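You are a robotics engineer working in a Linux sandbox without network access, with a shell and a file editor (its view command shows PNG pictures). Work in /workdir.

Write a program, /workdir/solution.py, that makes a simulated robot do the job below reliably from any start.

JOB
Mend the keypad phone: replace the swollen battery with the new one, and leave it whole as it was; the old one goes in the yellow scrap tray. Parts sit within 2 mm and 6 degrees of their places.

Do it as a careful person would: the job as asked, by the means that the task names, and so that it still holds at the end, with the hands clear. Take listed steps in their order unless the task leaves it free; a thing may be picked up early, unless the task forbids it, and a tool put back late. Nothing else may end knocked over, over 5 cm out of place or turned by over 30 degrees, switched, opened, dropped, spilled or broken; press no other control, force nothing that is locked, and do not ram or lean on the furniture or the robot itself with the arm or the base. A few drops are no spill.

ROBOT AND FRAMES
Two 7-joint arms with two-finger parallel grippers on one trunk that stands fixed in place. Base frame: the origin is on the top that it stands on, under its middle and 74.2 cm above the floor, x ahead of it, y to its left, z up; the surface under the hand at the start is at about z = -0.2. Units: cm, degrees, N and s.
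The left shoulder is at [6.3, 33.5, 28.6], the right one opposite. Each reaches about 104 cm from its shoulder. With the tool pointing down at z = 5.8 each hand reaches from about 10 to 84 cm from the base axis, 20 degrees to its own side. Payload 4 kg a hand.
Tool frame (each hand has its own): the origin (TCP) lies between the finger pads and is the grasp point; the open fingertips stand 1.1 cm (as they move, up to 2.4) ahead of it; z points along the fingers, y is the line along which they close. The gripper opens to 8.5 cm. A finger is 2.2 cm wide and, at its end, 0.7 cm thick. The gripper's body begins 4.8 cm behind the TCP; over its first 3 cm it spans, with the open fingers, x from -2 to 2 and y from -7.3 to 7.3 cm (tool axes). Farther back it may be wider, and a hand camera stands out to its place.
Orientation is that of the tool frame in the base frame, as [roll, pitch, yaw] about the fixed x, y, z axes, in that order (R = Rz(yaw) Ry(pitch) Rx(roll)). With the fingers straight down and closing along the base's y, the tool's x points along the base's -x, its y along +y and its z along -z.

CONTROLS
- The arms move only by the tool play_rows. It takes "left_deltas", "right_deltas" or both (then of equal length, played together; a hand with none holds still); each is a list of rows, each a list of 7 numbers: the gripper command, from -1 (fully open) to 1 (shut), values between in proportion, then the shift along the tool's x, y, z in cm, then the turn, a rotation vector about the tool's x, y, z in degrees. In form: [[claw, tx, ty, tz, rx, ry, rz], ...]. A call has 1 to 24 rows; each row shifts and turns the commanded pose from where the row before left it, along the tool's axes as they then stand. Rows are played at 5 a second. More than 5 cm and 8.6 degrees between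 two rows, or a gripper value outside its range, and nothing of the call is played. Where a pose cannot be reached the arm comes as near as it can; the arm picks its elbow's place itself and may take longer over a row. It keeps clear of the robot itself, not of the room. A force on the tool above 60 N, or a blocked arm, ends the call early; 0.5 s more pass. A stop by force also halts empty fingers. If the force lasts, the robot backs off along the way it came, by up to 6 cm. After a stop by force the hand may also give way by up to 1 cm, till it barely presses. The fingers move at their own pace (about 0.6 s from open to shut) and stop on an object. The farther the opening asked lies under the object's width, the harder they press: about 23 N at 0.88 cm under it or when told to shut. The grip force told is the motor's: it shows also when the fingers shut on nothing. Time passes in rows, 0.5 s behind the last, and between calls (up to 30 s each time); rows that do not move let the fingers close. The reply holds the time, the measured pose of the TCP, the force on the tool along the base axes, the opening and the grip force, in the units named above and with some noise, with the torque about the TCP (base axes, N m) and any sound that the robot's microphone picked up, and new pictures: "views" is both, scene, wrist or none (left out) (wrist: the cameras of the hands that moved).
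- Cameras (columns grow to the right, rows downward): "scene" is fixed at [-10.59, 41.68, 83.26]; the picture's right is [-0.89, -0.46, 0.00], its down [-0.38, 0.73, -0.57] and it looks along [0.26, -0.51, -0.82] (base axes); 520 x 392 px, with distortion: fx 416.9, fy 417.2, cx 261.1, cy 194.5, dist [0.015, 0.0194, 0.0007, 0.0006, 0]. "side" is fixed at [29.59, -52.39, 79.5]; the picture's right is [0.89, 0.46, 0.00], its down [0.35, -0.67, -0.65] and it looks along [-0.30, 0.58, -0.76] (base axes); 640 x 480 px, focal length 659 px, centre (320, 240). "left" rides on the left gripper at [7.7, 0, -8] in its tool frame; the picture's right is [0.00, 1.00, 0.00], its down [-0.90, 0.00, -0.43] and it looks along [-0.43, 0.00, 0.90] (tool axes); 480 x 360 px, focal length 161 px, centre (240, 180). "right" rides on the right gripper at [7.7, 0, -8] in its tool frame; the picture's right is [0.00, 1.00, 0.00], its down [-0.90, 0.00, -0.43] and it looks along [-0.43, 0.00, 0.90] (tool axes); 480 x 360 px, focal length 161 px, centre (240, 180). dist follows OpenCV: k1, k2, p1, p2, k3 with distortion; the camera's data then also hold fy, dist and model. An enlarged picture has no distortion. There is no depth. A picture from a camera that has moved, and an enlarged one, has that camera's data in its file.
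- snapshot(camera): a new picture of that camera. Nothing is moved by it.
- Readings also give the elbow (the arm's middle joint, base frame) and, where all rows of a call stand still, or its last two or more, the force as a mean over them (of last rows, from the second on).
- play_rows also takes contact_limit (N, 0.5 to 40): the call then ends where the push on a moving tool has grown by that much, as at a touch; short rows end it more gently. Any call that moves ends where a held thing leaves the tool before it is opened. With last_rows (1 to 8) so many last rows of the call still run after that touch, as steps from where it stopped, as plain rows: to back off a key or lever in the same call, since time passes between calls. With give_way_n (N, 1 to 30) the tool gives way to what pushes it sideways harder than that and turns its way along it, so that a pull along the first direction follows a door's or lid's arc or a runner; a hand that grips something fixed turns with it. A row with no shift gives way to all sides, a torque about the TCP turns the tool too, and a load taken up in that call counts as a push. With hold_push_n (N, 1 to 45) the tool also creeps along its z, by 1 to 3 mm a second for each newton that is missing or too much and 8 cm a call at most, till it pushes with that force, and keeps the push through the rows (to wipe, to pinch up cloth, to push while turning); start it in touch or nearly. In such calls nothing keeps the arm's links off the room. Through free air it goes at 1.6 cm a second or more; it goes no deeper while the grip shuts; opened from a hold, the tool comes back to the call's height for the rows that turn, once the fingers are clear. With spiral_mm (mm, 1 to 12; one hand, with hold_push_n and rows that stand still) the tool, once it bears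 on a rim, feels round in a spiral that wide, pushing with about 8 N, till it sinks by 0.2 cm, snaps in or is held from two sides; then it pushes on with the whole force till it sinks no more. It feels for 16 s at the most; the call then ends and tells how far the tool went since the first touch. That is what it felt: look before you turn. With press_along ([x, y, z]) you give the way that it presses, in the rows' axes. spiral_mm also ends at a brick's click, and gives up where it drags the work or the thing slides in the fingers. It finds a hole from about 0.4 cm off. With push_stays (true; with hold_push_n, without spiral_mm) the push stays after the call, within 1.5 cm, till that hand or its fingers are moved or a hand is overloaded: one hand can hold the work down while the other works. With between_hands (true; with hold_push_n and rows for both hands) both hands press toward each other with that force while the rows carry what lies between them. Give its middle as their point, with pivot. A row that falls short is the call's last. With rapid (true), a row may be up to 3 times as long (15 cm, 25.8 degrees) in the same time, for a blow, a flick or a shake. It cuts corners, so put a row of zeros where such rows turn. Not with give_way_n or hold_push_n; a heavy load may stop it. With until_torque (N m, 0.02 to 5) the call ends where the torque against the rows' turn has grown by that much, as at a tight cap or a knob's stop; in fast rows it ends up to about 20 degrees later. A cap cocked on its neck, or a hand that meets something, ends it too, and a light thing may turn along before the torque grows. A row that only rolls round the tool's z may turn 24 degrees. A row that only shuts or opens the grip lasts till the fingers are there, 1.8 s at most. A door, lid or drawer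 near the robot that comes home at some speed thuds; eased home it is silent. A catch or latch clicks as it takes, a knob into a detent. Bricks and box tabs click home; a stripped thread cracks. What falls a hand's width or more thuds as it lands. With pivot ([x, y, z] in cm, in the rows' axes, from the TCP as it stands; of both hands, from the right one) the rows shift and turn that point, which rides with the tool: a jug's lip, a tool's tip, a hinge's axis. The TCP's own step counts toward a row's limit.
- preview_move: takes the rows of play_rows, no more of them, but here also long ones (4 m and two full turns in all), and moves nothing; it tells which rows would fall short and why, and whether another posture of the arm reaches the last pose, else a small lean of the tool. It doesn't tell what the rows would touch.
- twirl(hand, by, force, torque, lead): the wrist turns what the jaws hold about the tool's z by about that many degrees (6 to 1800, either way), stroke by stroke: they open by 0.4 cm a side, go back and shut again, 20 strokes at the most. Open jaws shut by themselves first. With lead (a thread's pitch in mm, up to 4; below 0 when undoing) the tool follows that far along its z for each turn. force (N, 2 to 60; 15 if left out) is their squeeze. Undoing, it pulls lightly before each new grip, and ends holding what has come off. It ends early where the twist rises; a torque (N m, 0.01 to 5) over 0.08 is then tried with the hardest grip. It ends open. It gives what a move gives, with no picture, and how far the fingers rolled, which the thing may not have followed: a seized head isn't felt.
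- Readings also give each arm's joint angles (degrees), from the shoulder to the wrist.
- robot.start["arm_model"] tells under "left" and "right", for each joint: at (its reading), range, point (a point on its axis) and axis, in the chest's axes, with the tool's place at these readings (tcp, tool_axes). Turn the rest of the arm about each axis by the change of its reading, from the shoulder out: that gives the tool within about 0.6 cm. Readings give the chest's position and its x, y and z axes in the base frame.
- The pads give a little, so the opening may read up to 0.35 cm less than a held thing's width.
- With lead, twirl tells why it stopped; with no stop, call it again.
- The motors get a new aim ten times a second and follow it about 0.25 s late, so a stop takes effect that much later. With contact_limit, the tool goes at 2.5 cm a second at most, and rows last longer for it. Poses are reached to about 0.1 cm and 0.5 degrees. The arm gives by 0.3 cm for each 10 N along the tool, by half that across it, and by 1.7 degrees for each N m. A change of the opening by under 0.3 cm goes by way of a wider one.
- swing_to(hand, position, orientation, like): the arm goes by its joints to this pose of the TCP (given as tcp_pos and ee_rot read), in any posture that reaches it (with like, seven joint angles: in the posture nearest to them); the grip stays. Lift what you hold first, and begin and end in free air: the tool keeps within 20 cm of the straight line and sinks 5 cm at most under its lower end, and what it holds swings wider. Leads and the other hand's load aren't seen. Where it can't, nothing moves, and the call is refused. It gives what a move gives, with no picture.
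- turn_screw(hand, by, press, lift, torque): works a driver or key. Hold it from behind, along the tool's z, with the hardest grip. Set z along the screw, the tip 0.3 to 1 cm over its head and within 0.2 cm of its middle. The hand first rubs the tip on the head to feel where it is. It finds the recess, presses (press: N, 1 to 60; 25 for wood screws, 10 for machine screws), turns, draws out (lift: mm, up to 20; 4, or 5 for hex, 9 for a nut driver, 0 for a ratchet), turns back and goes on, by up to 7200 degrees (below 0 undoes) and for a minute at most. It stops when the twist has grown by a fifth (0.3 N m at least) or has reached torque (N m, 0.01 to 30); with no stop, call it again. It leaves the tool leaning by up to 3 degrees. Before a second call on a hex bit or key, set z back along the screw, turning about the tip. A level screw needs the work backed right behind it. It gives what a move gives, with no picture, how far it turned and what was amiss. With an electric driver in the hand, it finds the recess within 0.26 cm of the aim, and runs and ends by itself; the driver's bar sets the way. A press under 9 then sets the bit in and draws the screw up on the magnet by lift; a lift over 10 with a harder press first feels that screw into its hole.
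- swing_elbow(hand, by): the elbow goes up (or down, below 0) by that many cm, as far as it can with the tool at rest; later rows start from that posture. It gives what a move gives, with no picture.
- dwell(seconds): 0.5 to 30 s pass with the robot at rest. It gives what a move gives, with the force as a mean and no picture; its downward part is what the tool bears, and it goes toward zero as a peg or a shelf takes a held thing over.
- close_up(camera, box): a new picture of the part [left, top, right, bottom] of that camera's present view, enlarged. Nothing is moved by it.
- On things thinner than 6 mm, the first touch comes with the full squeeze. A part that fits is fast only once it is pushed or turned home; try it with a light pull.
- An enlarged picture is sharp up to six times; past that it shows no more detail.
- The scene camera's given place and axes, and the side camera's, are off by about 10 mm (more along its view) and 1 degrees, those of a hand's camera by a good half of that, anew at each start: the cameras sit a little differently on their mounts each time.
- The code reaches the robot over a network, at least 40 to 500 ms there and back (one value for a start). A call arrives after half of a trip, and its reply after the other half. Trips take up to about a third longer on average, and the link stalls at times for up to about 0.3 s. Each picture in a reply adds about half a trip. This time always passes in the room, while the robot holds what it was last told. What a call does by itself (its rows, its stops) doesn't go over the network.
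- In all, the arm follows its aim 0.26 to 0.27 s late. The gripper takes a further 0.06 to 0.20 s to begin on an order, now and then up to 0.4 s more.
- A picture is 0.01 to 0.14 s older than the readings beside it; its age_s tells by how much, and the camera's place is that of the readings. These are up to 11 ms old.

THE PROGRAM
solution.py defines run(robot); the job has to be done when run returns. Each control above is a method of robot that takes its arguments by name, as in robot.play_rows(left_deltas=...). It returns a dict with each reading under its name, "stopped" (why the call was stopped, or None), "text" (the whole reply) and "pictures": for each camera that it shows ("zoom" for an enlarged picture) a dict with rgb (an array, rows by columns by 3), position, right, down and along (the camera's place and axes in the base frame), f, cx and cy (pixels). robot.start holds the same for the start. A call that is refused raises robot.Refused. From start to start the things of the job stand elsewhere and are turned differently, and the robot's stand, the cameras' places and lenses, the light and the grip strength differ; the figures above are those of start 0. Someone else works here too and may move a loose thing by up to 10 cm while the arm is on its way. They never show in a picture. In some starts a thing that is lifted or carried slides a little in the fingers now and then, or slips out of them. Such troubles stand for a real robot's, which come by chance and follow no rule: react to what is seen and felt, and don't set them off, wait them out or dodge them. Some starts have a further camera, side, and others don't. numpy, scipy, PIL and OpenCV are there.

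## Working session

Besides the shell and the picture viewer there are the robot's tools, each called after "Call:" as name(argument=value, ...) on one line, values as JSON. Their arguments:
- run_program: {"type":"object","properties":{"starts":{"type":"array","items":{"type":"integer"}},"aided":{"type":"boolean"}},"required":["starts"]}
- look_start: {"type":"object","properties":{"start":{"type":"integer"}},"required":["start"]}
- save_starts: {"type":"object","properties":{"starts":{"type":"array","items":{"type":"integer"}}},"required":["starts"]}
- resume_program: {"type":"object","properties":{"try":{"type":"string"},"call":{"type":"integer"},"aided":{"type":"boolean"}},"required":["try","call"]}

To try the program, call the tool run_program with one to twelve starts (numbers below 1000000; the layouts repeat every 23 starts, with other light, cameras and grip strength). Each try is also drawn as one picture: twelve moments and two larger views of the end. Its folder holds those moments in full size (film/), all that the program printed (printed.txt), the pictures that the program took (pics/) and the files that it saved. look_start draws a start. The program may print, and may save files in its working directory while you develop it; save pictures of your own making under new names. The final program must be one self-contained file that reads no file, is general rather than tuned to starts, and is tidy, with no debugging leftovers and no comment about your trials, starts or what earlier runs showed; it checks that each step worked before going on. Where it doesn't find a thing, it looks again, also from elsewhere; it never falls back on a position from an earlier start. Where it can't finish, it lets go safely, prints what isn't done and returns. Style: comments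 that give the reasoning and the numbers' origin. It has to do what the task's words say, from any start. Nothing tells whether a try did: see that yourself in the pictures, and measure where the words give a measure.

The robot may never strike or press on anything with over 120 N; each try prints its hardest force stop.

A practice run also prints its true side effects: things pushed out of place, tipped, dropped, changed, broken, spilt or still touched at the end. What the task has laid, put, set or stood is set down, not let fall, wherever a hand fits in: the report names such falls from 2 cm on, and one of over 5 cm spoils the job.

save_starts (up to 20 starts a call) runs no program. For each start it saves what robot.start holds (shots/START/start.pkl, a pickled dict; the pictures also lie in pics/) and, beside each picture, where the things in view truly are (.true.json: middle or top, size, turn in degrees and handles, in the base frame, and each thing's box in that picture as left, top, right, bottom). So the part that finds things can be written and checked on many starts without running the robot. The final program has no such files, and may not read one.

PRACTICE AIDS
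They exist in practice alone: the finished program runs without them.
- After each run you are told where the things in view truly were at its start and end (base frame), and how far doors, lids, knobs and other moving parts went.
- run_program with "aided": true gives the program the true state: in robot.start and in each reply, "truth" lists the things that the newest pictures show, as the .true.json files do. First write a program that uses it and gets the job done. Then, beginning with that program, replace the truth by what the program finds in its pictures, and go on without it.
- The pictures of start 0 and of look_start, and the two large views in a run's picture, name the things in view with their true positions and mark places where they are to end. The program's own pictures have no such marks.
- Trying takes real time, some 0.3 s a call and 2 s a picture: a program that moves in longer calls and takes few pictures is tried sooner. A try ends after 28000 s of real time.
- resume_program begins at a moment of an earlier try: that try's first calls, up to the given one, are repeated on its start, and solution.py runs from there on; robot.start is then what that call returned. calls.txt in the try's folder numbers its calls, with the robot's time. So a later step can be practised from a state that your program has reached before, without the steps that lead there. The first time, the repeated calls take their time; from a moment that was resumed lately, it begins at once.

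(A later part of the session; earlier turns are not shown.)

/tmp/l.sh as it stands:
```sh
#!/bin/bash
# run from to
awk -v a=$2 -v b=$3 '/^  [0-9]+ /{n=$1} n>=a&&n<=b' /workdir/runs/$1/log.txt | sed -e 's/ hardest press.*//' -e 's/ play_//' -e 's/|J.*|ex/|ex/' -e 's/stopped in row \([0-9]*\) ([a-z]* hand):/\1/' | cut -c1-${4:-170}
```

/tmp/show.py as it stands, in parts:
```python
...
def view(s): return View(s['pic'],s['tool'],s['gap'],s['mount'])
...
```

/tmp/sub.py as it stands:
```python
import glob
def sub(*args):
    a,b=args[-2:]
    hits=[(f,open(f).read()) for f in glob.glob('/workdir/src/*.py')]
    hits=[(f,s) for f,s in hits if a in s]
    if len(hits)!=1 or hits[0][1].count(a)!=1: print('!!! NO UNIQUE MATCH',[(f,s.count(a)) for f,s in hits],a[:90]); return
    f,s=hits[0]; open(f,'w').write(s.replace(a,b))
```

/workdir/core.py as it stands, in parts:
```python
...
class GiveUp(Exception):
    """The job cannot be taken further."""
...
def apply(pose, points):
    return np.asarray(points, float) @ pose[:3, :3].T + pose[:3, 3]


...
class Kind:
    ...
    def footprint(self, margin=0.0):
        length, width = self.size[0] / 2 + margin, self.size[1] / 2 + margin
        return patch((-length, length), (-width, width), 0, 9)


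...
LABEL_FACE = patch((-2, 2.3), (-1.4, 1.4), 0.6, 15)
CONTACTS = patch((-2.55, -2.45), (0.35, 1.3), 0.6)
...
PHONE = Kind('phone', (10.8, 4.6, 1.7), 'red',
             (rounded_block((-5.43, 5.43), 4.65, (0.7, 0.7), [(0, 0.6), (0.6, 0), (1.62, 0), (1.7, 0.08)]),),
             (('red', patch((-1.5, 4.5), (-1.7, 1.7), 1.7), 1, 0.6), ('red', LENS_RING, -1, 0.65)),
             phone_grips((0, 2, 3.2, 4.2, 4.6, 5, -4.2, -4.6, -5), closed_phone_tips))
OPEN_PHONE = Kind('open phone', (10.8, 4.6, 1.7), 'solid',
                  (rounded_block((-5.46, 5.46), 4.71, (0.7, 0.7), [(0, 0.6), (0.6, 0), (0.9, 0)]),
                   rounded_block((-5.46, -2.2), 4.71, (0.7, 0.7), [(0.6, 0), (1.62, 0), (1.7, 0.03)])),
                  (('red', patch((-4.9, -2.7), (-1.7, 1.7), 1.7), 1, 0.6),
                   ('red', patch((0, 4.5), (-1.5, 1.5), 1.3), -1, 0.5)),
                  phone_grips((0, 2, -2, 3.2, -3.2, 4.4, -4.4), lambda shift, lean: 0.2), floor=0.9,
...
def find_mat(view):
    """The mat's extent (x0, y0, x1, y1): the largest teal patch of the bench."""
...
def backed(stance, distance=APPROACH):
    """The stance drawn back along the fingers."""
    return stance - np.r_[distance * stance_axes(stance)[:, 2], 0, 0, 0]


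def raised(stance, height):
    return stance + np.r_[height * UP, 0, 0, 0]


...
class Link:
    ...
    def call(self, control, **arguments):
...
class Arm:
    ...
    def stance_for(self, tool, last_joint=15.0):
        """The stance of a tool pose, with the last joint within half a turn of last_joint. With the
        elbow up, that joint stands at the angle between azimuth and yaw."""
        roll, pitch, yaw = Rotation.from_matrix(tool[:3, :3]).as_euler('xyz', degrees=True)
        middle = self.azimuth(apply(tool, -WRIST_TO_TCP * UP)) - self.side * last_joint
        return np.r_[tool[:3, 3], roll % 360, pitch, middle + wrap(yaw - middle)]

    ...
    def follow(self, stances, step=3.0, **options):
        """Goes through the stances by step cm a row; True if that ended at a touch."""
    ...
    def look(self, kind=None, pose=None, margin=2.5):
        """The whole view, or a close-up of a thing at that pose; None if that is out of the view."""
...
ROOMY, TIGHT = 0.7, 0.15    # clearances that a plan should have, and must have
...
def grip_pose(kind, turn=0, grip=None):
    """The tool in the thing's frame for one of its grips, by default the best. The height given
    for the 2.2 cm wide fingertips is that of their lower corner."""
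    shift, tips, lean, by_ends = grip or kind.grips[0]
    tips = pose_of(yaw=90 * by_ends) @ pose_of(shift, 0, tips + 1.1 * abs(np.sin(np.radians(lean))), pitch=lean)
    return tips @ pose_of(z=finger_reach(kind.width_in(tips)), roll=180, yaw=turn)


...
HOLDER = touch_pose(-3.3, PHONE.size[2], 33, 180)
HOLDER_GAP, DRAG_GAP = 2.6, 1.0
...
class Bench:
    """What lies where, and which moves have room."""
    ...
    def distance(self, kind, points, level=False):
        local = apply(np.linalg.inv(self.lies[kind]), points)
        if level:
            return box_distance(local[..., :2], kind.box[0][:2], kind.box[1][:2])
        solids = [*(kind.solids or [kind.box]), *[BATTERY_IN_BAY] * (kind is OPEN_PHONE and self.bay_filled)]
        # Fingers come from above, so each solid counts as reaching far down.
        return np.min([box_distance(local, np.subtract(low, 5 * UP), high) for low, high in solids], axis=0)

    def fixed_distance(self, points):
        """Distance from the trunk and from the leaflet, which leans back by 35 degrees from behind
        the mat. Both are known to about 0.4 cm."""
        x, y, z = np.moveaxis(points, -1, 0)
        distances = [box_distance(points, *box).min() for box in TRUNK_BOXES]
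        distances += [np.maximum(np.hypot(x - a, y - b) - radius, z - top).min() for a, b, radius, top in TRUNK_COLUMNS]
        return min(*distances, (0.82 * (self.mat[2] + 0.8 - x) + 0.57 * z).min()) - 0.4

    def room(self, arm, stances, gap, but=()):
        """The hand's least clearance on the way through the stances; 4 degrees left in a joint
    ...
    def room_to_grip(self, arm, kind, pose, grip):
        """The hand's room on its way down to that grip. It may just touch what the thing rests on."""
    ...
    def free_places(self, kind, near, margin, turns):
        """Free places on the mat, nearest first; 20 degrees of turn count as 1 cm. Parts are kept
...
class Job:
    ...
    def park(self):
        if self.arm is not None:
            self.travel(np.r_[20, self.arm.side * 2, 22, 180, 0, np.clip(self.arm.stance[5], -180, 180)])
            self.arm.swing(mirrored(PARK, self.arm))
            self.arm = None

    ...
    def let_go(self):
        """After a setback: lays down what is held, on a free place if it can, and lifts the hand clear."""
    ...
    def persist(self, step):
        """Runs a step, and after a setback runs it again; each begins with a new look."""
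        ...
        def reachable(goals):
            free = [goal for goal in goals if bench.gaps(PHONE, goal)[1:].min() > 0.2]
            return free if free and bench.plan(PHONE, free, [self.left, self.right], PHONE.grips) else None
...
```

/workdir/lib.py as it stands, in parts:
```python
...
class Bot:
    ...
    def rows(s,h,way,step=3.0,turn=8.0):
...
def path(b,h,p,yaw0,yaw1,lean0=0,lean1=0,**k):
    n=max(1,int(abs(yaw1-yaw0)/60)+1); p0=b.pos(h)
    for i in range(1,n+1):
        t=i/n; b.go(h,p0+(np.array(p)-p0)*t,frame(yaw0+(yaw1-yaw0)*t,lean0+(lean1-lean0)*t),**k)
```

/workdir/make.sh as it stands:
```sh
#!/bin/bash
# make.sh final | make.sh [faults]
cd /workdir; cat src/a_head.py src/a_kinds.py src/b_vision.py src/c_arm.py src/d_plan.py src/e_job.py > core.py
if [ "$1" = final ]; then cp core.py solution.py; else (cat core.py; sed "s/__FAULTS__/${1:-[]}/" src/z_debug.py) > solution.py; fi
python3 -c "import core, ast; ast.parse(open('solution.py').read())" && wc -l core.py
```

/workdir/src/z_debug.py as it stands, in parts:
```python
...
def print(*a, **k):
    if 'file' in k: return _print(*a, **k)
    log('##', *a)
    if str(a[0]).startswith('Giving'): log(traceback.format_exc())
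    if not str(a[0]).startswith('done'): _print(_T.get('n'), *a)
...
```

```bash
cd /workdir; cp -r src /tmp/src_ctx7; cat > /tmp/e19.py <<'E'
import sys; sys.path.insert(0,'/tmp')
from sub import sub
sub('''So the phone is slid there first and put back
at the end. Everything is measured with the hand cameras, which are first calibrated on
the phone. Units''','''So the phone is moved there first and put back
at the end. Everything is measured with the hand cameras, which are first calibrated on
the phone. Each step is checked and, after a setback, taken up again from a new look.
Units''')
sub('''                   upturned=(('grey', LABEL_FACE, 1, 0.8), ('gold', np.vstack([CONTACTS, CONTACTS * [-1, -1, 1]]), -1, 0.03)))''',
'''                   upturned=(('grey', LABEL_FACE, 1, 0.8),
                             ('gold', np.vstack([CONTACTS, CONTACTS * [-1, -1, 1]]), -1, 0.03)))''')
sub('''            stopped = self.link.call('play_rows', **{f'{self.name}_deltas': rows[first:first + 24]}, **options)['stopped']
''','''            deltas = {f'{self.name}_deltas': rows[first:first + 24]}
            stopped = self.link.call('play_rows', **deltas, **options)['stopped']
''')
sub('''        grid = np.array(list(itertools.product(*[np.linspace(a, b, int((b - a) / spacing) + 2) for a, b in zip(low, high)])))
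''','''        ticks = [np.linspace(a, b, int((b - a) / spacing) + 2) for a, b in zip(low, high)]
        grid = np.array(list(itertools.product(*ticks)))
''')
sub('''        return -1.0 if any(self.distance(other, closing).min() < -0.15 for other in self.lies if other is not kind) else room
''','''        pinched = any(self.distance(other, closing).min() < -0.15 for other in self.lies if other is not kind)
        return -1.0 if pinched else room
''')
sub('''        return np.array([self.fixed_distance(apply(pose, kind.footprint())),
                         *[level_gap(kind, pose, other, there) for other, there in self.lies.items() if other is not kind]])
''','''        loose = [level_gap(kind, pose, other, there) for other, there in self.lies.items() if other is not kind]
        return np.array([self.fixed_distance(apply(pose, kind.footprint())), *loose])
''')
sub('''        cost = np.hypot(x - near[0, 3], y - near[1, 3]) + abs(turn) / 20 + 3 * kind.is_part * np.maximum(16 - np.hypot(x, y), 0)
''','''        cost = np.hypot(x - near[0, 3], y - near[1, 3]) + abs(turn) / 20
        cost += 3 * kind.is_part * np.maximum(16 - np.hypot(x, y), 0)
''')
sub('''                        and any(self.room_to_grip(arm, kind, place, grip_pose(kind, turn)) > wanted for turn in (0, 180))
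''','''                        and self.can_take_up(arm, kind, place, wanted)
''')
sub('''                    and any(self.room_to_grip(arm, kind, goal, grip_pose(kind, turn)) > 2 * ROOMY
                            for arm in arms for turn in (0, 180)))
''','''                    and any(self.can_take_up(arm, kind, goal, 2 * ROOMY) for arm in arms))
''')
sub('''    def room_to_carry(self, arm, kind, grip, way):''','''    def can_take_up(self, arm, kind, pose, wanted):
        """Whether the hand would have that room for the thing's best grip there."""
        return any(self.room_to_grip(arm, kind, pose, grip_pose(kind, turn)) > wanted for turn in (0, 180))

    def room_to_carry(self, arm, kind, grip, way):''')
sub('''        return self.phone is OPEN_PHONE or bench.room(left, [*self.holder_way(holder), holder], HOLDER_GAP, parts) > wanted
''','''        if self.phone is OPEN_PHONE:
            return True
        holder = left.stance_for(pose @ HOLDER)
        return bench.room(left, [*holder_way(holder), holder], HOLDER_GAP, parts) > wanted
''')
sub('''        parts = [self.phone, *but]
        holder = left.stance_for(pose @ HOLDER)
''','''        parts = [self.phone, *but]
''')
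sub('''    @staticmethod
    def holder_way(holder):
        """The left hand comes in from high beyond the lens, so that it never nears the right."""
        near = raised(backed(holder, 2.5), 1.0)
        return [raised(backed(holder, 6), 10) + [0, 10, 0, 0, 0, 0], raised(backed(holder, 6), 2), near]

''','')
sub("way = self.holder_way(holder)","way = holder_way(holder)")
sub('''def level_gap(kind, pose, other, there):''','''def holder_way(holder):
    """The left hand comes in from high beyond the lens, so that it never nears the right."""
    near = raised(backed(holder, 2.5), 1.0)
    return [raised(backed(holder, 6), 10) + [0, 10, 0, 0, 0, 0], raised(backed(holder, 6), 2), near]


def level_gap(kind, pose, other, there):''')
sub('''            if goals := reachable([self.home]) or reachable(itertools.islice(bench.free_places(PHONE, self.home, 1.5, [0]), 12)):
''','''            near_home = itertools.islice(bench.free_places(PHONE, self.home, 1.5, [0]), 12)
            if goals := reachable([self.home]) or reachable(near_home):
''')
sub('''"""The whole view, or a close-up of a thing at that pose; None if that is out of the view."""''','''"""The whole view, or a close-up of a thing at that pose."""''')
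# parking stance is used by the planner
sub('''# Stances of the left hand; those of the right are their mirror images.
PARK = np.array([28, 35, 27, 180, 0, 0.0])    # beside the mat, its camera turned away
LOOKOUTS = np.array([[17, 2, 26, 180, 0, -180], [19, -12, 20, 180, 0, -180],
                     [19, 13, 20, 180, 0, -180], [20, 6, 20, 180, 0, -100.0]])
TRIES = 10


def mirrored(stance, arm):
    return stance * [1, arm.side, 1, 1, 1, arm.side]
''','''TRIES = 10    # at each step
''')
sub('''ROOMY, TIGHT = 0.7, 0.15    # clearances that a plan should have, and must have
''','''ROOMY, TIGHT = 0.7, 0.15    # clearances that a plan should have, and must have

# Stances of the left hand; those of the right are their mirror images. The lookouts lie between
# the trunk's mast and the leaflet, and the first has the whole mat in view.
PARK = np.array([28, 35, 27, 180, 0, 0.0])    # beside the mat, its camera turned away
LOOKOUTS = np.array([[17, 2, 26, 180, 0, -180], [19, -12, 20, 180, 0, -180],
                     [19, 13, 20, 180, 0, -180], [20, 6, 20, 180, 0, -100.0]])


def mirrored(stance, arm):
    return stance * [1, arm.side, 1, 1, 1, arm.side]
''')
# the mat
sub('''def find_mat(view):
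    """The mat's extent (x0, y0, x1, y1): the largest teal patch of the bench."""''','''def mat_extent(view):
    """The largest teal patch of the bench as (x0, y0, x1, y1), or None."""''')
sub('''        raise GiveUp('the work mat is not in sight')
    mat = labels''','''        return None
    mat = labels''')
sub("self.bench = Bench(find_mat(arm.look()))","self.bench = Bench(self.find_mat())")
sub("self.bench.mat = find_mat(self.arm.look())","self.bench.mat = self.find_mat()    # anew, with the camera calibrated")
sub('''    def calibrate(self):
        """Five views''','''    def find_mat(self):
        for lookout in LOOKOUTS:
            self.arm.follow([mirrored(lookout, self.arm)])
            if extent := mat_extent(self.arm.look()):
                return extent
        raise GiveUp('the work mat is not to be seen')

    def calibrate(self):
        """Five views''')
sub('''        try:
            if self.arm is not None:
                self.let_go()
                self.park()
        except Setback as setback:
            print(setback)
''','''        """Leaves nothing held and the hands clear. Before the mat is found, they have not been down."""
        if self.arm is not None and self.bench is not None:
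            try:
                self.persist(self.let_go)
                self.park()
            except (Setback, GiveUp) as trouble:
                print(trouble)
''')
E
python3 /tmp/e19.py; sed -n '/def follow/,/return touched/p' src/c_arm.py | head -5; ./make.sh; head -12 core.py; awk 'length>120' core.py
```

```text
    def follow(self, stances, step=3.0, **options):
        """Goes through the stances by step cm a row; True if that ended at a touch."""
        poses = [pose_of(*stance) for stance in blend([self.stance, *stances], step)]
        changes = [np.linalg.inv(a) @ b for a, b in zip(poses, poses[1:])]
        steps = [[*change[:3, 3], *Rotation.from_matrix(change[:3, :3]).as_rotvec(degrees=True)] for change in changes]
1618 core.py
"""Mend the keypad phone: cover off, swollen battery to the tray, new one in, cover on.

The cover only comes off while the body is held down, and the two hands fit side by side
only in a small region ahead of the trunk. So the phone is moved there first and put back
at the end. Everything is measured with the hand cameras, which are first calibrated on
the phone. Each step is checked and, after a setback, taken up again from a new look.
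Units are cm, degrees and N; poses are 4x4 matrices in the base frame.
"""
import functools
import itertools
import re
from dataclasses import dataclass, replace
```

```bash
cd /workdir; python3 - <<'E'
import sys; sys.path.insert(0,'/tmp')
from sub import sub
sub("            except (Setback, GiveUp) as trouble:\n                print(trouble)","            except Exception as why:\n                print(f'The hand is not clear ({why!r}).')")
E
./make.sh; python3 /tmp/p.py 0 2>&1 | tail -5
```

```text
1618 core.py
14 tray [ 3.9 17.9] cover (array([15.7,  7.2]), -115) 0.7s back r scrap ('r', -145) new l
16 tray [13.5 13.3] cover (array([ 3.2, 16.2]), -115) 9.5s back r scrap ('r', -145) new l
18 tray [ 6.8 17.1] cover (array([15.7,  7.2]), -115) 0.8s back r scrap ('r', -145) new l
20 tray [ 8.5 19.1] cover (array([15.7,  7.2]), -115) 0.7s back r scrap ('r', -145) new l
22 tray [ 7.6 15.3] cover (array([15.7,  7.2]), -115) 0.7s back r scrap ('r', -145) new l
```

Call:
run_program(starts=[149,150,151,152,153,154,155,156,157,158,159,160], aided=true)

```text
start 149: the program ran to its end; ended at 487 s after 234 calls; force stops 0; side effects: none; picture: runs/053_start149/film.png
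truly, at the start (base frame, cm): red keypad phone middle [14.9, -1.2, 0.9], turned -100.0 degrees; new battery middle [12.5, -17.0, 1.5], turned -90.0 degrees; battery cover middle [14.7, -2.8, 1.3], turned -100.0 degrees; scrap top [10.1, 14.7, 0.4], turned -100.0 degrees; leaflet middle [34.4, 0.8, 13.1], turned -89.0 degrees; enamel mug middle [37.0, -31.0, 3.8], turned -125.0 degrees; yellow scrap tray middle [10.1, 14.7, 1.5], turned -100.0 degrees
truly, at the end (base frame, cm): red keypad phone middle [14.9, -0.9, 0.9], turned -101.0 degrees; new battery middle [14.6, -2.4, 1.2], turned -101.0 degrees; battery cover middle [14.6, -2.5, 1.3], turned -101.0 degrees; swollen battery middle [10.1, 14.7, 0.7], turned -145.0 degrees; scrap top [10.1, 14.7, 0.4], turned -100.0 degrees; enamel mug middle [37.0, -31.0, 3.8], turned -125.0 degrees; bench supply middle [12.9, -51.5, 6.6], turned -90.0 degrees; sticky notes middle [35.0, 48.0, 0.3], turned -73.0 degrees; yellow scrap tray middle [10.1, 14.7, 1.5], turned -100.0 degrees; leaflet middle [34.4, 0.8, 13.1], turned -89.0 degrees; back shell middle [4.2, 57.5, 1.4], turned -90.0 degrees; red plug middle [-5.5, -47.0, 0.3], turned 0.0 degrees
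cpu 45 looks 66 elbow 28

start 150: the program ran to its end; ended at 413 s after 232 calls; force stops 0; side effects: none; picture: runs/053_start150/film.png
truly, at the start (base frame, cm): red keypad phone middle [11.1, -4.3, 0.9], turned -106.0 degrees; new battery middle [12.5, -17.0, 1.5], turned -90.0 degrees; battery cover middle [10.7, -5.8, 1.3], turned -106.0 degrees; scrap top [8.7, 14.6, 0.4], turned -91.0 degrees; leaflet middle [34.8, 0.2, 13.1], turned -90.0 degrees; enamel mug middle [37.0, -31.0, 3.8], turned -125.0 degrees; yellow scrap tray middle [8.7, 14.6, 1.5], turned -91.0 degrees; bench supply middle [12.9, -51.5, 6.6], turned -90.0 degrees
truly, at the end (base frame, cm): red keypad phone middle [11.2, -4.3, 0.9], turned -106.0 degrees; new battery middle [10.8, -5.7, 1.2], turned -106.0 degrees; battery cover middle [10.8, -5.8, 1.3], turned -105.0 degrees; swollen battery middle [8.6, 14.5, 0.7], turned -145.0 degrees; scrap top [8.7, 14.6, 0.4], turned -91.0 degrees; enamel mug middle [37.0, -31.0, 3.8], turned -125.0 degrees; bench supply middle [12.9, -51.5, 6.6], turned -90.0 degrees; sticky notes middle [35.0, 48.0, 0.3], turned -73.0 degrees; yellow scrap tray middle [8.7, 14.6, 1.5], turned -91.0 degrees; leaflet middle [34.8, 0.2, 13.1], turned -90.0 degrees; back shell middle [4.2, 57.5, 1.4], turned -90.0 degrees; red plug middle [-5.5, -47.0, 0.3], turned 0.0 degrees
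cpu 37 looks 66 elbow 28

start 151: the program ran to its end; ended at 441 s after 225 calls; force stops 0; side effects: none; picture: runs/053_start151/film.png
truly, at the start (base frame, cm): red keypad phone middle [13.5, -1.7, 0.9], turned -113.0 degrees; new battery middle [12.5, -17.0, 1.5], turned -90.0 degrees; battery cover middle [12.9, -3.2, 1.3], turned -113.0 degrees; scrap top [9.2, 14.7, 0.4], turned -67.0 degrees; leaflet middle [33.7, -0.5, 13.1], turned -92.0 degrees; enamel mug middle [37.0, -31.0, 3.8], turned -125.0 degrees; yellow scrap tray middle [9.2, 14.7, 1.5], turned -67.0 degrees
truly, at the end (base frame, cm): red keypad phone middle [13.6, -1.9, 0.9], turned -114.0 degrees; new battery middle [13.0, -3.3, 1.2], turned -114.0 degrees; battery cover middle [12.9, -3.4, 1.3], turned -114.0 degrees; swollen battery middle [9.2, 14.8, 0.7], turned -146.0 degrees; scrap top [9.2, 14.7, 0.4], turned -67.0 degrees; enamel mug middle [37.0, -31.0, 3.8], turned -125.0 degrees; bench supply middle [12.9, -51.5, 6.6], turned -90.0 degrees; sticky notes middle [35.0, 48.0, 0.3], turned -73.0 degrees; yellow scrap tray middle [9.2, 14.7, 1.5], turned -67.0 degrees; leaflet middle [33.7, -0.5, 13.1], turned -92.0 degrees; back shell middle [4.2, 57.5, 1.4], turned -90.0 degrees; red plug middle [-5.5, -47.0, 0.3], turned 0.0 degrees
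cpu 41 looks 66 elbow 28

start 152: the program ran to its end; ended at 429 s after 228 calls; force stops 0; side effects: none; picture: runs/053_start152/film.png
truly, at the start (base frame, cm): red keypad phone middle [10.1, -1.5, 0.9], turned -95.0 degrees; new battery middle [12.5, -17.0, 1.5], turned -90.0 degrees; battery cover middle [10.0, -3.1, 1.3], turned -95.0 degrees; scrap top [3.9, 17.9, 0.4], turned -83.0 degrees; enamel mug middle [37.0, -31.0, 3.8], turned -125.0 degrees; leaflet middle [33.1, 3.6, 13.1], turned -90.0 degrees; bench supply middle [12.9, -51.5, 6.6], turned -90.0 degrees
truly, at the end (base frame, cm): red keypad phone middle [10.1, -1.4, 0.9], turned -96.0 degrees; new battery middle [9.9, -2.9, 1.2], turned -96.0 degrees; battery cover middle [9.9, -2.9, 1.3], turned -96.0 degrees; swollen battery middle [3.9, 18.0, 0.7], turned -145.0 degrees; scrap top [3.9, 17.9, 0.4], turned -83.0 degrees; enamel mug middle [37.0, -31.0, 3.8], turned -125.0 degrees; bench supply middle [12.9, -51.5, 6.6], turned -90.0 degrees; sticky notes middle [35.0, 48.0, 0.3], turned -73.0 degrees; leaflet middle [33.1, 3.6, 13.1], turned -90.0 degrees; yellow scrap tray middle [3.9, 17.9, 1.5], turned -83.0 degrees; back shell middle [4.2, 57.5, 1.4], turned -90.0 degrees; red plug middle [-5.5, -47.0, 0.3], turned 0.0 degrees
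cpu 57 looks 66 elbow 28

start 153: the program ran to its end; ended at 411 s after 223 calls; force stops 0; side effects: none; picture: runs/053_start153/film.png
truly, at the start (base frame, cm): red keypad phone middle [17.1, 1.4, 0.9], turned -84.0 degrees; new battery middle [12.5, -17.0, 1.5], turned -90.0 degrees; battery cover middle [17.3, -0.2, 1.3], turned -84.0 degrees; scrap top [13.4, 17.3, 0.4], turned -80.0 degrees; leaflet middle [34.4, 1.1, 13.1], turned -89.0 degrees; enamel mug middle [37.0, -31.0, 3.8], turned -125.0 degrees; yellow scrap tray middle [13.4, 17.3, 1.5], turned -80.0 degrees
truly, at the end (base frame, cm): red keypad phone middle [17.1, 1.4, 0.9], turned -84.0 degrees; new battery middle [17.2, -0.1, 1.2], turned -84.0 degrees; battery cover middle [17.3, -0.2, 1.3], turned -84.0 degrees; swollen battery middle [13.5, 17.4, 0.7], turned -144.0 degrees; scrap top [13.4, 17.3, 0.4], turned -80.0 degrees; enamel mug middle [37.0, -31.0, 3.8], turned -125.0 degrees; bench supply middle [12.9, -51.5, 6.6], turned -90.0 degrees; sticky notes middle [35.0, 48.0, 0.3], turned -73.0 degrees; yellow scrap tray middle [13.4, 17.3, 1.5], turned -80.0 degrees; leaflet middle [34.4, 1.1, 13.1], turned -89.0 degrees; back shell middle [4.2, 57.5, 1.4], turned -90.0 degrees; red plug middle [-5.5, -47.0, 0.3], turned 0.0 degrees
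cpu 33 looks 66 elbow 28

start 154: the program ran to its end; ended at 536 s after 269 calls; force stops 0; side effects: none; picture: runs/053_start154/film.png
truly, at the start (base frame, cm): red keypad phone middle [15.2, -5.5, 0.9], turned -95.0 degrees; new battery middle [12.5, -17.0, 1.5], turned -90.0 degrees; battery cover middle [15.0, -7.1, 1.3], turned -95.0 degrees; scrap top [13.5, 13.3, 0.4], turned -87.0 degrees; leaflet middle [33.6, 4.9, 13.1], turned -93.0 degrees; enamel mug middle [37.0, -31.0, 3.8], turned -125.0 degrees; bench supply middle [12.9, -51.5, 6.6], turned -90.0 degrees; yellow scrap tray middle [13.5, 13.3, 1.5], turned -87.0 degrees
truly, at the end (base frame, cm): red keypad phone middle [15.0, -5.5, 0.9], turned -95.0 degrees; new battery middle [14.9, -7.1, 1.2], turned -95.0 degrees; battery cover middle [14.9, -7.1, 1.3], turned -95.0 degrees; swollen battery middle [13.4, 13.5, 0.7], turned -146.0 degrees; scrap top [13.5, 13.3, 0.4], turned -87.0 degrees; enamel mug middle [37.0, -31.0, 3.8], turned -125.0 degrees; bench supply middle [12.9, -51.5, 6.6], turned -90.0 degrees; sticky notes middle [35.0, 48.0, 0.3], turned -73.0 degrees; leaflet middle [33.6, 4.9, 13.1], turned -93.0 degrees; yellow scrap tray middle [13.5, 13.3, 1.5], turned -87.0 degrees; back shell middle [4.2, 57.5, 1.4], turned -90.0 degrees; red plug middle [-5.5, -47.0, 0.3], turned 0.0 degrees
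185 the fingers closed to 3.61 cm, not on the cover
cpu 58 looks 79 elbow 28

start 155: the program ran to its end; ended at 880 s after 402 calls; force stops 0; side effects: none; picture: runs/053_start155/film.png
truly, at the start (base frame, cm): red keypad phone middle [12.5, 1.6, 0.9], turned -96.0 degrees; new battery middle [12.5, -17.0, 1.5], turned -90.0 degrees; battery cover middle [12.4, 0.0, 1.3], turned -96.0 degrees; scrap top [8.7, 17.2, 0.4], turned -73.0 degrees; leaflet middle [34.8, 2.4, 13.1], turned -89.0 degrees; enamel mug middle [37.0, -31.0, 3.8], turned -125.0 degrees; yellow scrap tray middle [8.7, 17.2, 1.5], turned -73.0 degrees; sticky notes middle [35.0, 48.0, 0.3], turned -73.0 degrees
truly, at the end (base frame, cm): red keypad phone middle [16.6, -4.6, 0.9], turned -116.0 degrees; new battery middle [16.0, -6.0, 1.2], turned -116.0 degrees; battery cover middle [6.7, 1.2, 0.4], turned -117.0 degrees; swollen battery middle [8.7, 17.3, 0.7], turned -145.0 degrees; scrap top [8.7, 17.2, 0.4], turned -73.0 degrees; enamel mug middle [37.0, -31.0, 3.8], turned -125.0 degrees; bench supply middle [12.9, -51.5, 6.6], turned -90.0 degrees; sticky notes middle [35.0, 48.0, 0.3], turned -73.0 degrees; yellow scrap tray middle [8.7, 17.2, 1.5], turned -73.0 degrees; leaflet middle [34.8, 2.4, 13.1], turned -89.0 degrees; back shell middle [4.2, 57.5, 1.4], turned -90.0 degrees; red plug middle [-5.5, -47.0, 0.3], turned 0.0 degrees
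181 the fingers closed to 3.65 cm, not on the cover
207 no hand has room to move the cover
231 no hand has room to move the cover
255 no hand has room to move the cover
279 no hand has room to move the cover
303 no hand has room to move the cover
327 no hand has room to move the cover
352 no hand has room to move the cover
376 no hand has room to move the cover
400 no hand has room to move the cover
400 Giving up (GiveUp('10 attempts failed')). Not done: put the cover on; put the phone back; clear the hands away
cpu 431 looks 230 elbow 28

start 156: the program ran to its end; ended at 440 s after 236 calls; force stops 0; side effects: none; picture: runs/053_start156/film.png
truly, at the start (base frame, cm): red keypad phone middle [12.1, 1.7, 0.9], turned -117.0 degrees; new battery middle [12.5, -17.0, 1.5], turned -90.0 degrees; battery cover middle [11.3, 0.2, 1.3], turned -117.0 degrees; scrap top [6.8, 17.2, 0.4], turned -78.0 degrees; leaflet middle [34.4, -0.5, 13.1], turned -88.0 degrees; enamel mug middle [37.0, -31.0, 3.8], turned -125.0 degrees; yellow scrap tray middle [6.8, 17.2, 1.5], turned -78.0 degrees; sticky notes middle [35.0, 48.0, 0.3], turned -73.0 degrees
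truly, at the end (base frame, cm): red keypad phone middle [12.1, 1.7, 0.9], turned -117.0 degrees; new battery middle [11.4, 0.3, 1.2], turned -117.0 degrees; battery cover middle [11.4, 0.2, 1.3], turned -117.0 degrees; swollen battery middle [6.9, 17.2, 0.7], turned -144.0 degrees; scrap top [6.8, 17.2, 0.4], turned -78.0 degrees; enamel mug middle [37.0, -31.0, 3.8], turned -125.0 degrees; bench supply middle [12.9, -51.5, 6.6], turned -90.0 degrees; sticky notes middle [35.0, 48.0, 0.3], turned -73.0 degrees; yellow scrap tray middle [6.8, 17.2, 1.5], turned -78.0 degrees; leaflet middle [34.4, -0.5, 13.1], turned -88.0 degrees; back shell middle [4.2, 57.5, 1.4], turned -90.0 degrees; red plug middle [-5.5, -47.0, 0.3], turned 0.0 degrees
cpu 39 looks 66 elbow 28

start 157: the program ran to its end; ended at 408 s after 222 calls; force stops 0; side effects: none; picture: runs/053_start157/film.png
truly, at the start (base frame, cm): red keypad phone middle [14.2, -2.7, 0.9], turned -111.0 degrees; new battery middle [12.5, -16.9, 1.5], turned -92.0 degrees; battery cover middle [13.6, -4.2, 1.3], turned -111.0 degrees; leaflet middle [34.1, 5.1, 13.1], turned -88.0 degrees; enamel mug middle [37.0, -31.0, 3.8], turned -125.0 degrees; bench supply middle [12.9, -51.5, 6.6], turned -90.0 degrees; yellow scrap tray middle [8.3, 14.2, 1.5], turned -57.0 degrees
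truly, at the end (base frame, cm): red keypad phone middle [14.1, -2.5, 0.9], turned -111.0 degrees; new battery middle [13.5, -4.0, 1.2], turned -112.0 degrees; battery cover middle [13.5, -4.0, 1.3], turned -111.0 degrees; swollen battery middle [8.4, 14.3, 0.7], turned -145.0 degrees; scrap top [8.3, 14.2, 0.4], turned -57.0 degrees; enamel mug middle [37.0, -31.0, 3.8], turned -125.0 degrees; bench supply middle [12.9, -51.5, 6.6], turned -90.0 degrees; sticky notes middle [35.0, 48.0, 0.3], turned -73.0 degrees; leaflet middle [34.1, 5.1, 13.1], turned -88.0 degrees; yellow scrap tray middle [8.3, 14.2, 1.5], turned -57.0 degrees; back shell middle [4.2, 57.5, 1.4], turned -90.0 degrees; red plug middle [-5.5, -47.0, 0.3], turned 0.0 degrees
cpu 45 looks 66 elbow 28

start 158: the program ran to its end; ended at 463 s after 228 calls; force stops 0; side effects: none; picture: runs/053_start158/film.png
truly, at the start (base frame, cm): red keypad phone middle [15.2, 4.5, 0.9], turned -72.0 degrees; new battery middle [12.5, -17.0, 1.5], turned -90.0 degrees; battery cover middle [15.7, 3.0, 1.3], turned -72.0 degrees; leaflet middle [34.2, 8.2, 13.1], turned -89.0 degrees; enamel mug middle [37.0, -31.0, 3.8], turned -125.0 degrees; sticky notes middle [35.0, 48.0, 0.3], turned -73.0 degrees; yellow scrap tray middle [8.5, 19.1, 1.5], turned -93.0 degrees
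truly, at the end (base frame, cm): red keypad phone middle [15.2, 4.6, 0.9], turned -72.0 degrees; new battery middle [15.7, 3.1, 1.2], turned -72.0 degrees; battery cover middle [15.7, 3.1, 1.3], turned -72.0 degrees; swollen battery middle [8.4, 19.3, 0.7], turned -146.0 degrees; scrap top [8.5, 19.1, 0.4], turned -93.0 degrees; enamel mug middle [37.0, -31.0, 3.8], turned -125.0 degrees; bench supply middle [12.9, -51.5, 6.6], turned -90.0 degrees; sticky notes middle [35.0, 48.0, 0.3], turned -73.0 degrees; leaflet middle [34.2, 8.2, 13.1], turned -89.0 degrees; yellow scrap tray middle [8.5, 19.1, 1.5], turned -93.0 degrees; back shell middle [4.2, 57.5, 1.4], turned -90.0 degrees; red plug middle [-5.5, -47.0, 0.3], turned 0.0 degrees
cpu 37 looks 66 elbow 28

start 159: the program ran to its end; ended at 403 s after 225 calls; force stops 0; side effects: none; picture: runs/053_start159/film.png
truly, at the start (base frame, cm): red keypad phone middle [18.9, 2.3, 0.9], turned -86.0 degrees; new battery middle [12.5, -17.0, 1.5], turned -90.0 degrees; battery cover middle [19.0, 0.7, 1.3], turned -86.0 degrees; scrap top [7.3, 14.2, 0.4], turned -108.0 degrees; leaflet middle [34.7, 0.7, 13.1], turned -91.0 degrees; yellow scrap tray middle [7.3, 14.2, 1.5], turned -108.0 degrees; enamel mug middle [37.0, -31.0, 3.8], turned -125.0 degrees; sticky notes middle [35.0, 48.0, 0.3], turned -73.0 degrees
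truly, at the end (base frame, cm): red keypad phone middle [18.8, 2.3, 0.9], turned -86.0 degrees; new battery middle [18.9, 0.8, 1.2], turned -86.0 degrees; battery cover middle [18.9, 0.7, 1.3], turned -85.0 degrees; swollen battery middle [7.2, 14.4, 0.7], turned -146.0 degrees; scrap top [7.3, 14.2, 0.4], turned -108.0 degrees; enamel mug middle [37.0, -31.0, 3.8], turned -125.0 degrees; bench supply middle [12.9, -51.5, 6.6], turned -90.0 degrees; sticky notes middle [35.0, 48.0, 0.3], turned -73.0 degrees; yellow scrap tray middle [7.3, 14.2, 1.5], turned -108.0 degrees; leaflet middle [34.7, 0.7, 13.1], turned -91.0 degrees; back shell middle [4.2, 57.5, 1.4], turned -90.0 degrees; red plug middle [-5.5, -47.0, 0.3], turned 0.0 degrees
cpu 37 looks 66 elbow 28

start 160: the program ran to its end; ended at 555 s after 268 calls; force stops 0; side effects: none; picture: runs/053_start160/film.png
truly, at the start (base frame, cm): red keypad phone middle [19.2, -1.8, 0.9], turned -90.0 degrees; new battery middle [12.5, -17.0, 1.5], turned -90.0 degrees; battery cover middle [19.2, -3.4, 1.3], turned -90.0 degrees; leaflet middle [34.3, 4.0, 13.1], turned -88.0 degrees; enamel mug middle [37.0, -31.0, 3.8], turned -125.0 degrees
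truly, at the end (base frame, cm): red keypad phone middle [19.2, -1.8, 0.9], turned -90.0 degrees; new battery middle [19.2, -3.3, 1.2], turned -89.0 degrees; battery cover middle [19.2, -3.4, 1.3], turned -89.0 degrees; swollen battery middle [7.6, 15.2, 0.7], turned -145.0 degrees; scrap top [7.6, 15.3, 0.4], turned -113.0 degrees; enamel mug middle [37.0, -31.0, 3.8], turned -125.0 degrees; bench supply middle [12.9, -51.5, 6.6], turned -90.0 degrees; sticky notes middle [35.0, 48.0, 0.3], turned -73.0 degrees; leaflet middle [34.3, 4.0, 13.1], turned -88.0 degrees; yellow scrap tray middle [7.6, 15.3, 1.5], turned -113.0 degrees; back shell middle [4.2, 57.5, 1.4], turned -90.0 degrees; red plug middle [-5.5, -47.0, 0.3], turned 0.0 degrees
181 the fingers closed to 3.65 cm, not on the cover
cpu 44 looks 79 elbow 28
```

```bash
cd /workdir; /tmp/l.sh 053_start155 172 232 200 | grep -v "^  [0-9]* [0-9]*s" | head -70; ls runs/053_start155/film | head -20
```

```text
  178 LOOK #58 cover
    SEE cover (14.58 5.90 -0.11 | 0.0 0.0 -115.4) TRUE (14.8 6.1 0.0 | tilt 0 yaw -115.0) match 0.96 signs [0.97]
    FIT cover (14.59 5.92 -0.00 | -0.0 0.0 -115.4) from (14.58 5.90 0.00 | 0.0 0.0 -115.4) TRUE (14.8 6.1 0.0 | tilt 0 yaw -115.0) match 0.98 shows 0.22
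## the fingers closed to 3.65 cm, not on the cover
  185 LOOK #59 scrap tray
    SEE scrap tray (8.65 17.41 -0.07 | -0.0 0.0 -72.7) TRUE (8.7 17.2 0.0 | tilt 0 yaw -73.0) match 0.98 signs [0.82]
    FIT scrap tray (8.66 17.36 -0.00 | -0.0 0.0 -72.6) from (8.65 17.41 0.00 | 0.0 0.0 -72.7) TRUE (8.7 17.2 0.0 | tilt 0 yaw -73.0) match 0.95 shows 0.37
  186 LOOK #60 open phone
    SEE open phone (16.53 -4.53 0.01 | 0.0 -0.0 -115.7) TRUE (16.6 -4.6 0.0 | tilt 0 yaw -116.0) match 1.00 signs [0.96 0.31]
    FIT open phone (16.53 -4.53 0.00 | 0.0 -0.0 -115.7) from (16.53 -4.53 0.00 | 0.0 0.0 -115.7) TRUE (16.6 -4.6 0.0 | tilt 0 yaw -116.0) match 1.00 shows 0.19
  187 LOOK #61 cover
    SEE cover None TRUE (6.7 1.2 0.0 | tilt 0 yaw -117.0) 
  188 LOOK #62 None
  189 LOOK #63 cover
    SEE cover None TRUE (6.7 1.2 0.0 | tilt 0 yaw -117.0) 
  190 LOOK #64 cover
    SEE cover None TRUE (6.7 1.2 0.0 | tilt 0 yaw -117.0) 
  191 LOOK #65 cover
    SEE cover None TRUE (6.7 1.2 0.0 | tilt 0 yaw -117.0) 
  192 LOOK #66 cover
    SEE cover None TRUE (6.7 1.2 0.0 | tilt 0 yaw -117.0) 
  193 LOOK #67 cover
    SEE cover None TRUE (6.7 1.2 0.0 | tilt 0 yaw -117.0) 
  195 LOOK #68 None
  196 LOOK #69 cover
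    SEE cover None TRUE (6.7 1.2 0.0 | tilt 0 yaw -117.0) 
  197 LOOK #70 cover
    SEE cover None TRUE (6.7 1.2 0.0 | tilt 0 yaw -117.0) 
  198 LOOK #71 cover
    SEE cover None TRUE (6.7 1.2 0.0 | tilt 0 yaw -117.0) 
  199 LOOK #72 cover
    SEE cover None TRUE (6.7 1.2 0.0 | tilt 0 yaw -117.0) 
  201 LOOK #73 None
  202 LOOK #74 cover
    SEE cover (6.47 1.13 -0.09 | 0.3 2.9 -117.1) TRUE (6.7 1.2 0.0 | tilt 0 yaw -117.0) match 0.80 signs [0.88]
    FIT cover (6.45 1.10 -0.00 | -0.0 0.0 -117.3) from (6.47 1.13 0.00 | 0.0 0.0 -117.1) TRUE (6.7 1.2 0.0 | tilt 0 yaw -117.0) match 0.68 shows 0.13
  203 LOOK #75 cover
    SEE cover (6.47 1.13 -0.09 | 0.2 2.8 -117.1) TRUE (6.7 1.2 0.0 | tilt 0 yaw -117.0) match 0.79 signs [0.88]
    FIT cover (6.44 1.11 -0.00 | -0.0 0.0 -117.3) from (6.47 1.13 0.00 | 0.0 0.0 -117.1) TRUE (6.7 1.2 0.0 | tilt 0 yaw -117.0) match 0.68 shows 0.13
    PLAN None 0.1s
    PLAN None 0.1s
  205 LOOK #76 cover
  207 LOOK #77 cover
    FIT cover (6.59 1.26 0.14 | 6.8 2.5 -117.7) from (6.44 1.11 -0.00 | -0.0 0.0 -117.3) TRUE (6.7 1.2 0.0 | tilt 0 yaw -117.0) match 0.87 shows 0.21
    PLAN None 1.9s
    PLAN_DRAG None 6.4s
    PLAN_CLEARING None 0.0s
## no hand has room to move the cover
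  209 LOOK #78 scrap tray
    SEE scrap tray (8.66 17.39 -0.04 | -0.0 0.0 -72.7) TRUE (8.7 17.2 0.0 | tilt 0 yaw -73.0) match 0.99 signs [0.82]
    FIT scrap tray (8.67 17.36 -0.00 | -0.0 0.0 -72.6) from (8.66 17.39 0.00 | 0.0 0.0 -72.7) TRUE (8.7 17.2 0.0 | tilt 0 yaw -73.0) match 0.96 shows 0.37
  210 LOOK #79 open phone
    SEE open phone (16.55 -4.55 0.01 | 0.0 -0.0 -115.7) TRUE (16.6 -4.6 0.0 | tilt 0 yaw -116.0) match 1.00 signs [0.96 0.32]
    FIT open phone (16.55 -4.55 0.00 | 0.0 -0.0 -115.7) from (16.55 -4.55 0.00 | 0.0 0.0 -115.7) TRUE (16.6 -4.6 0.0 | tilt 0 yaw -116.0) match 1.00 shows 0.18
  211 LOOK #80 cover
    SEE cover None TRUE (6.7 1.2 0.0 | tilt 0 yaw -117.0) 
  212 LOOK #81 None
  213 LOOK #82 cover
    SEE cover None TRUE (6.7 1.2 0.0 | tilt 0 yaw -117.0) 
  214 LOOK #83 cover
    SEE cover None TRUE (6.7 1.2 0.0 | tilt 0 yaw -117.0) 
  215 LOOK #84 cover
    SEE cover None TRUE (6.7 1.2 0.0 | tilt 0 yaw -117.0) 
  216 LOOK #85 cover
    SEE cover None TRUE (6.7 1.2 0.0 | tilt 0 yaw -117.0) 
  217 LOOK #86 cover
    SEE cover None TRUE (6.7 1.2 0.0 | tilt 0 yaw -117.0) 
  219 LOOK #87 None
  220 LOOK #88 cover
    SEE cover None TRUE (6.7 1.2 0.0 | tilt 0 yaw -117.0) 
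00_0s.png
01_43s.png
02_67s.png
03_103s.png
04_151s.png
05_214s.png
06_272s.png
07_383s.png
08_538s.png
09_713s.png
10_791s.png
11_880s.png
```

View /workdir/runs/053_start155/film.png

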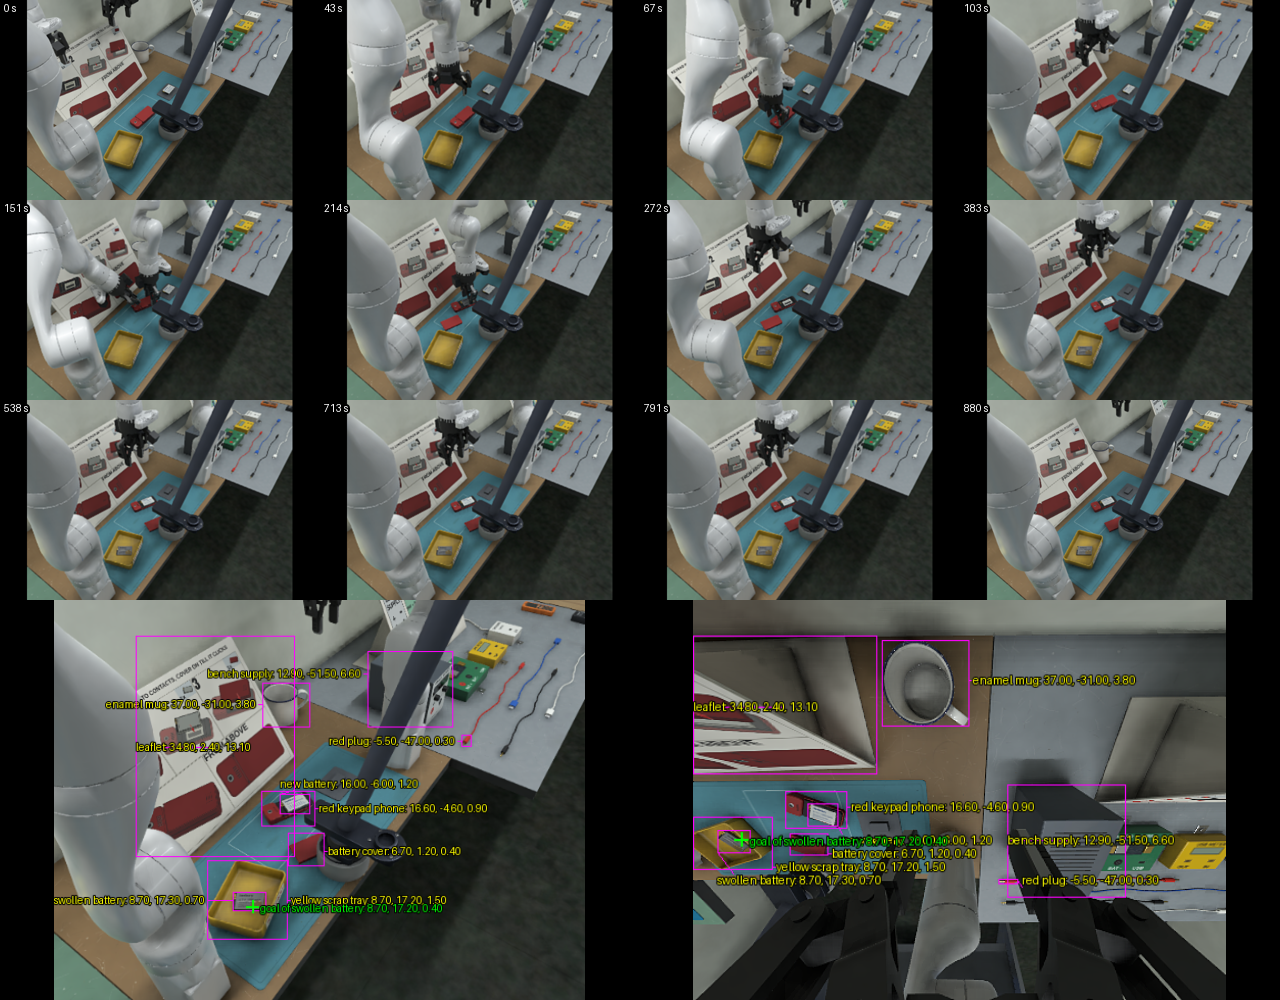

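```bash
cd /workdir; cat /tmp/p9.py; cat /tmp/p7.py | head -40; python3 /tmp/show.py 053_start155 62 68 73 74 76 77
```

```text
import sys; sys.path.insert(0,'/tmp')
from p import *
import collections,functools
what=sys.argv[1]; rng=np.random.default_rng(int(sys.argv[2])); N=int(sys.argv[3]); cnt=collections.Counter()
@functools.cache
def coverplace(s):
    job,b=setup(s); b.lies[OPEN_PHONE]=WORK_PLACES[0]; del b.lies[PHONE]
    return b.spare_place(holding(job,COVER,WORK_PLACES[0]@COVER_SEAT,np.linalg.inv(COVER_SEAT)@PULL_GRIP))
for i in range(N):
    s=int(rng.integers(23)); job,b=setup(s); arms=[job.right,job.left]
    b.lies[OPEN_PHONE]=WORK_PLACES[0]; del b.lies[PHONE]; job.phone=OPEN_PHONE; b.lies[COVER]=coverplace(s); b.bay_filled=what=='cover'
    kind={'old':OLD_BATTERY,'cover':COVER,'new':NEW_BATTERY}[what]
    a,z={'old':(WORK_PLACES[0]@BAY,b.lies[TRAY]),'new':(b.lies[STAND],WORK_PLACES[0]@BAY),'cover':(b.lies[COVER],WORK_PLACES[0]@COVER_SEAT)}[what]
    if what=='cover': del b.lies[NEW_BATTERY]
    for _ in range(2000):
        u=rng.uniform(); p=pose_of(*(a[:2,3]*(1-u)+z[:2,3]*u+rng.normal(size=2)*1.8),yaw=heading(a)+rng.normal()*20)
        g=b.gaps(kind,p)[1:]; 
        if what=='new': g=np.array([level_gap(kind,p,o,t) if o is not STAND else box_distance(apply(np.linalg.inv(t)@p,kind.footprint())[:,:2],(-2.4,-1.2),(2.4,1.2)).min() for o,t in b.lies.items() if o is not kind])
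        if 0<g.min()<1.2: break
    if i==0 and what=='old': s=13; job,b=setup(s); b.lies[OPEN_PHONE]=WORK_PLACES[0]; del b.lies[PHONE]; b.bay_filled=False; b.lies[COVER]=pose_of(18,6,yaw=155); p=pose_of(13.8,1.7,yaw=-123); arms=[job.right,job.left]
    p[2,3]=0; b.lies[kind]=p; t0=time.time(); hist=[]
    for _ in range(3):
        if b.plan(kind,[p],arms,kind.grips): hist.append('grip'); break
        if b.plan_drag(kind,arms): hist.append('drag'); break
        m=b.plan_clearing(kind,arms)
        if not m: hist.append('NONE'); break
        hist.append(m.kind.name+str(m.goal[:2,3])); b.lies[m.kind]=m.goal
    cnt[hist[-1] if len(hist)==1 else 'clear+'+hist[-1]]+=1
    if hist!=['grip'] and hist!=['drag']: print(what,s,p[:2,3],round(heading(p)),hist,'%.0fs'%(time.time()-t0),flush=True)
print(what,dict(cnt))
import sys; sys.path.insert(0,'/tmp')
from p import *
import collections
what=sys.argv[1]; rng=np.random.default_rng(int(sys.argv[2])); N=int(sys.argv[3]); cnt=collections.Counter()
for i in range(N):
    s=int(rng.integers(23)); job,b=setup(s); arms=[job.right,job.left]
    if what!='phone':
        b.lies[OPEN_PHONE]=WORK_PLACES[0]; del b.lies[PHONE]; job.phone=OPEN_PHONE
        if s in (2,11,16): b.lies[COVER]=pose_of(2.7,16.2,yaw=-115) if s!=11 else pose_of(.2,19.2,yaw=-85)
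        else: b.lies[COVER]=b.spare_place(holding(job,COVER,WORK_PLACES[0]@COVER_SEAT,np.linalg.inv(COVER_SEAT)@PULL_GRIP))
    kind={'phone':PHONE,'open':OPEN_PHONE,'cover':COVER,'new':NEW_BATTERY}[what]; p0=b.lies[kind]
    for _ in range(200):
        a=rng.uniform(0,2*np.pi); r=rng.uniform(5,10); p=pose_of(p0[0,3]+r*np.cos(a),p0[1,3]+r*np.sin(a),yaw=heading(p0)+rng.uniform(-20,20))
        if b.gaps(kind,p)[1:].min()>0.5 and apply(p,kind.footprint())[:,0].max()<23.4: break
    b.lies[kind]=p; t0=time.time()
    if what in('phone','open'):
        if job.suits(p,TIGHT): r='suits'
        else:
            free=[q for q in WORK_PLACES if b.is_free(kind,q,1.0)]; goals=list(itertools.islice((q for q in free if job.suits(q,ROOMY)),2))
            r='direct' if b.plan(kind,goals,arms,kind.grips) else None
    else: r='direct' if b.plan(kind,[WORK_PLACES[0]@(BAY if what=='new' else COVER_SEAT)],arms,kind.grips[:1]) else None
    if r is None: r='aside' if b.plan(kind,[p],arms,kind.grips) else 'drag' if b.plan_drag(kind,arms) else 'NONE'
    cnt[r]+=1
    if r in('drag','NONE'): print(what,s,p[:2,3],round(heading(p)),r,'fixed %.1f'%b.gaps(kind,p)[0],'%.0fs'%(time.time()-t0),flush=True)
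print(what,dict(cnt))
```

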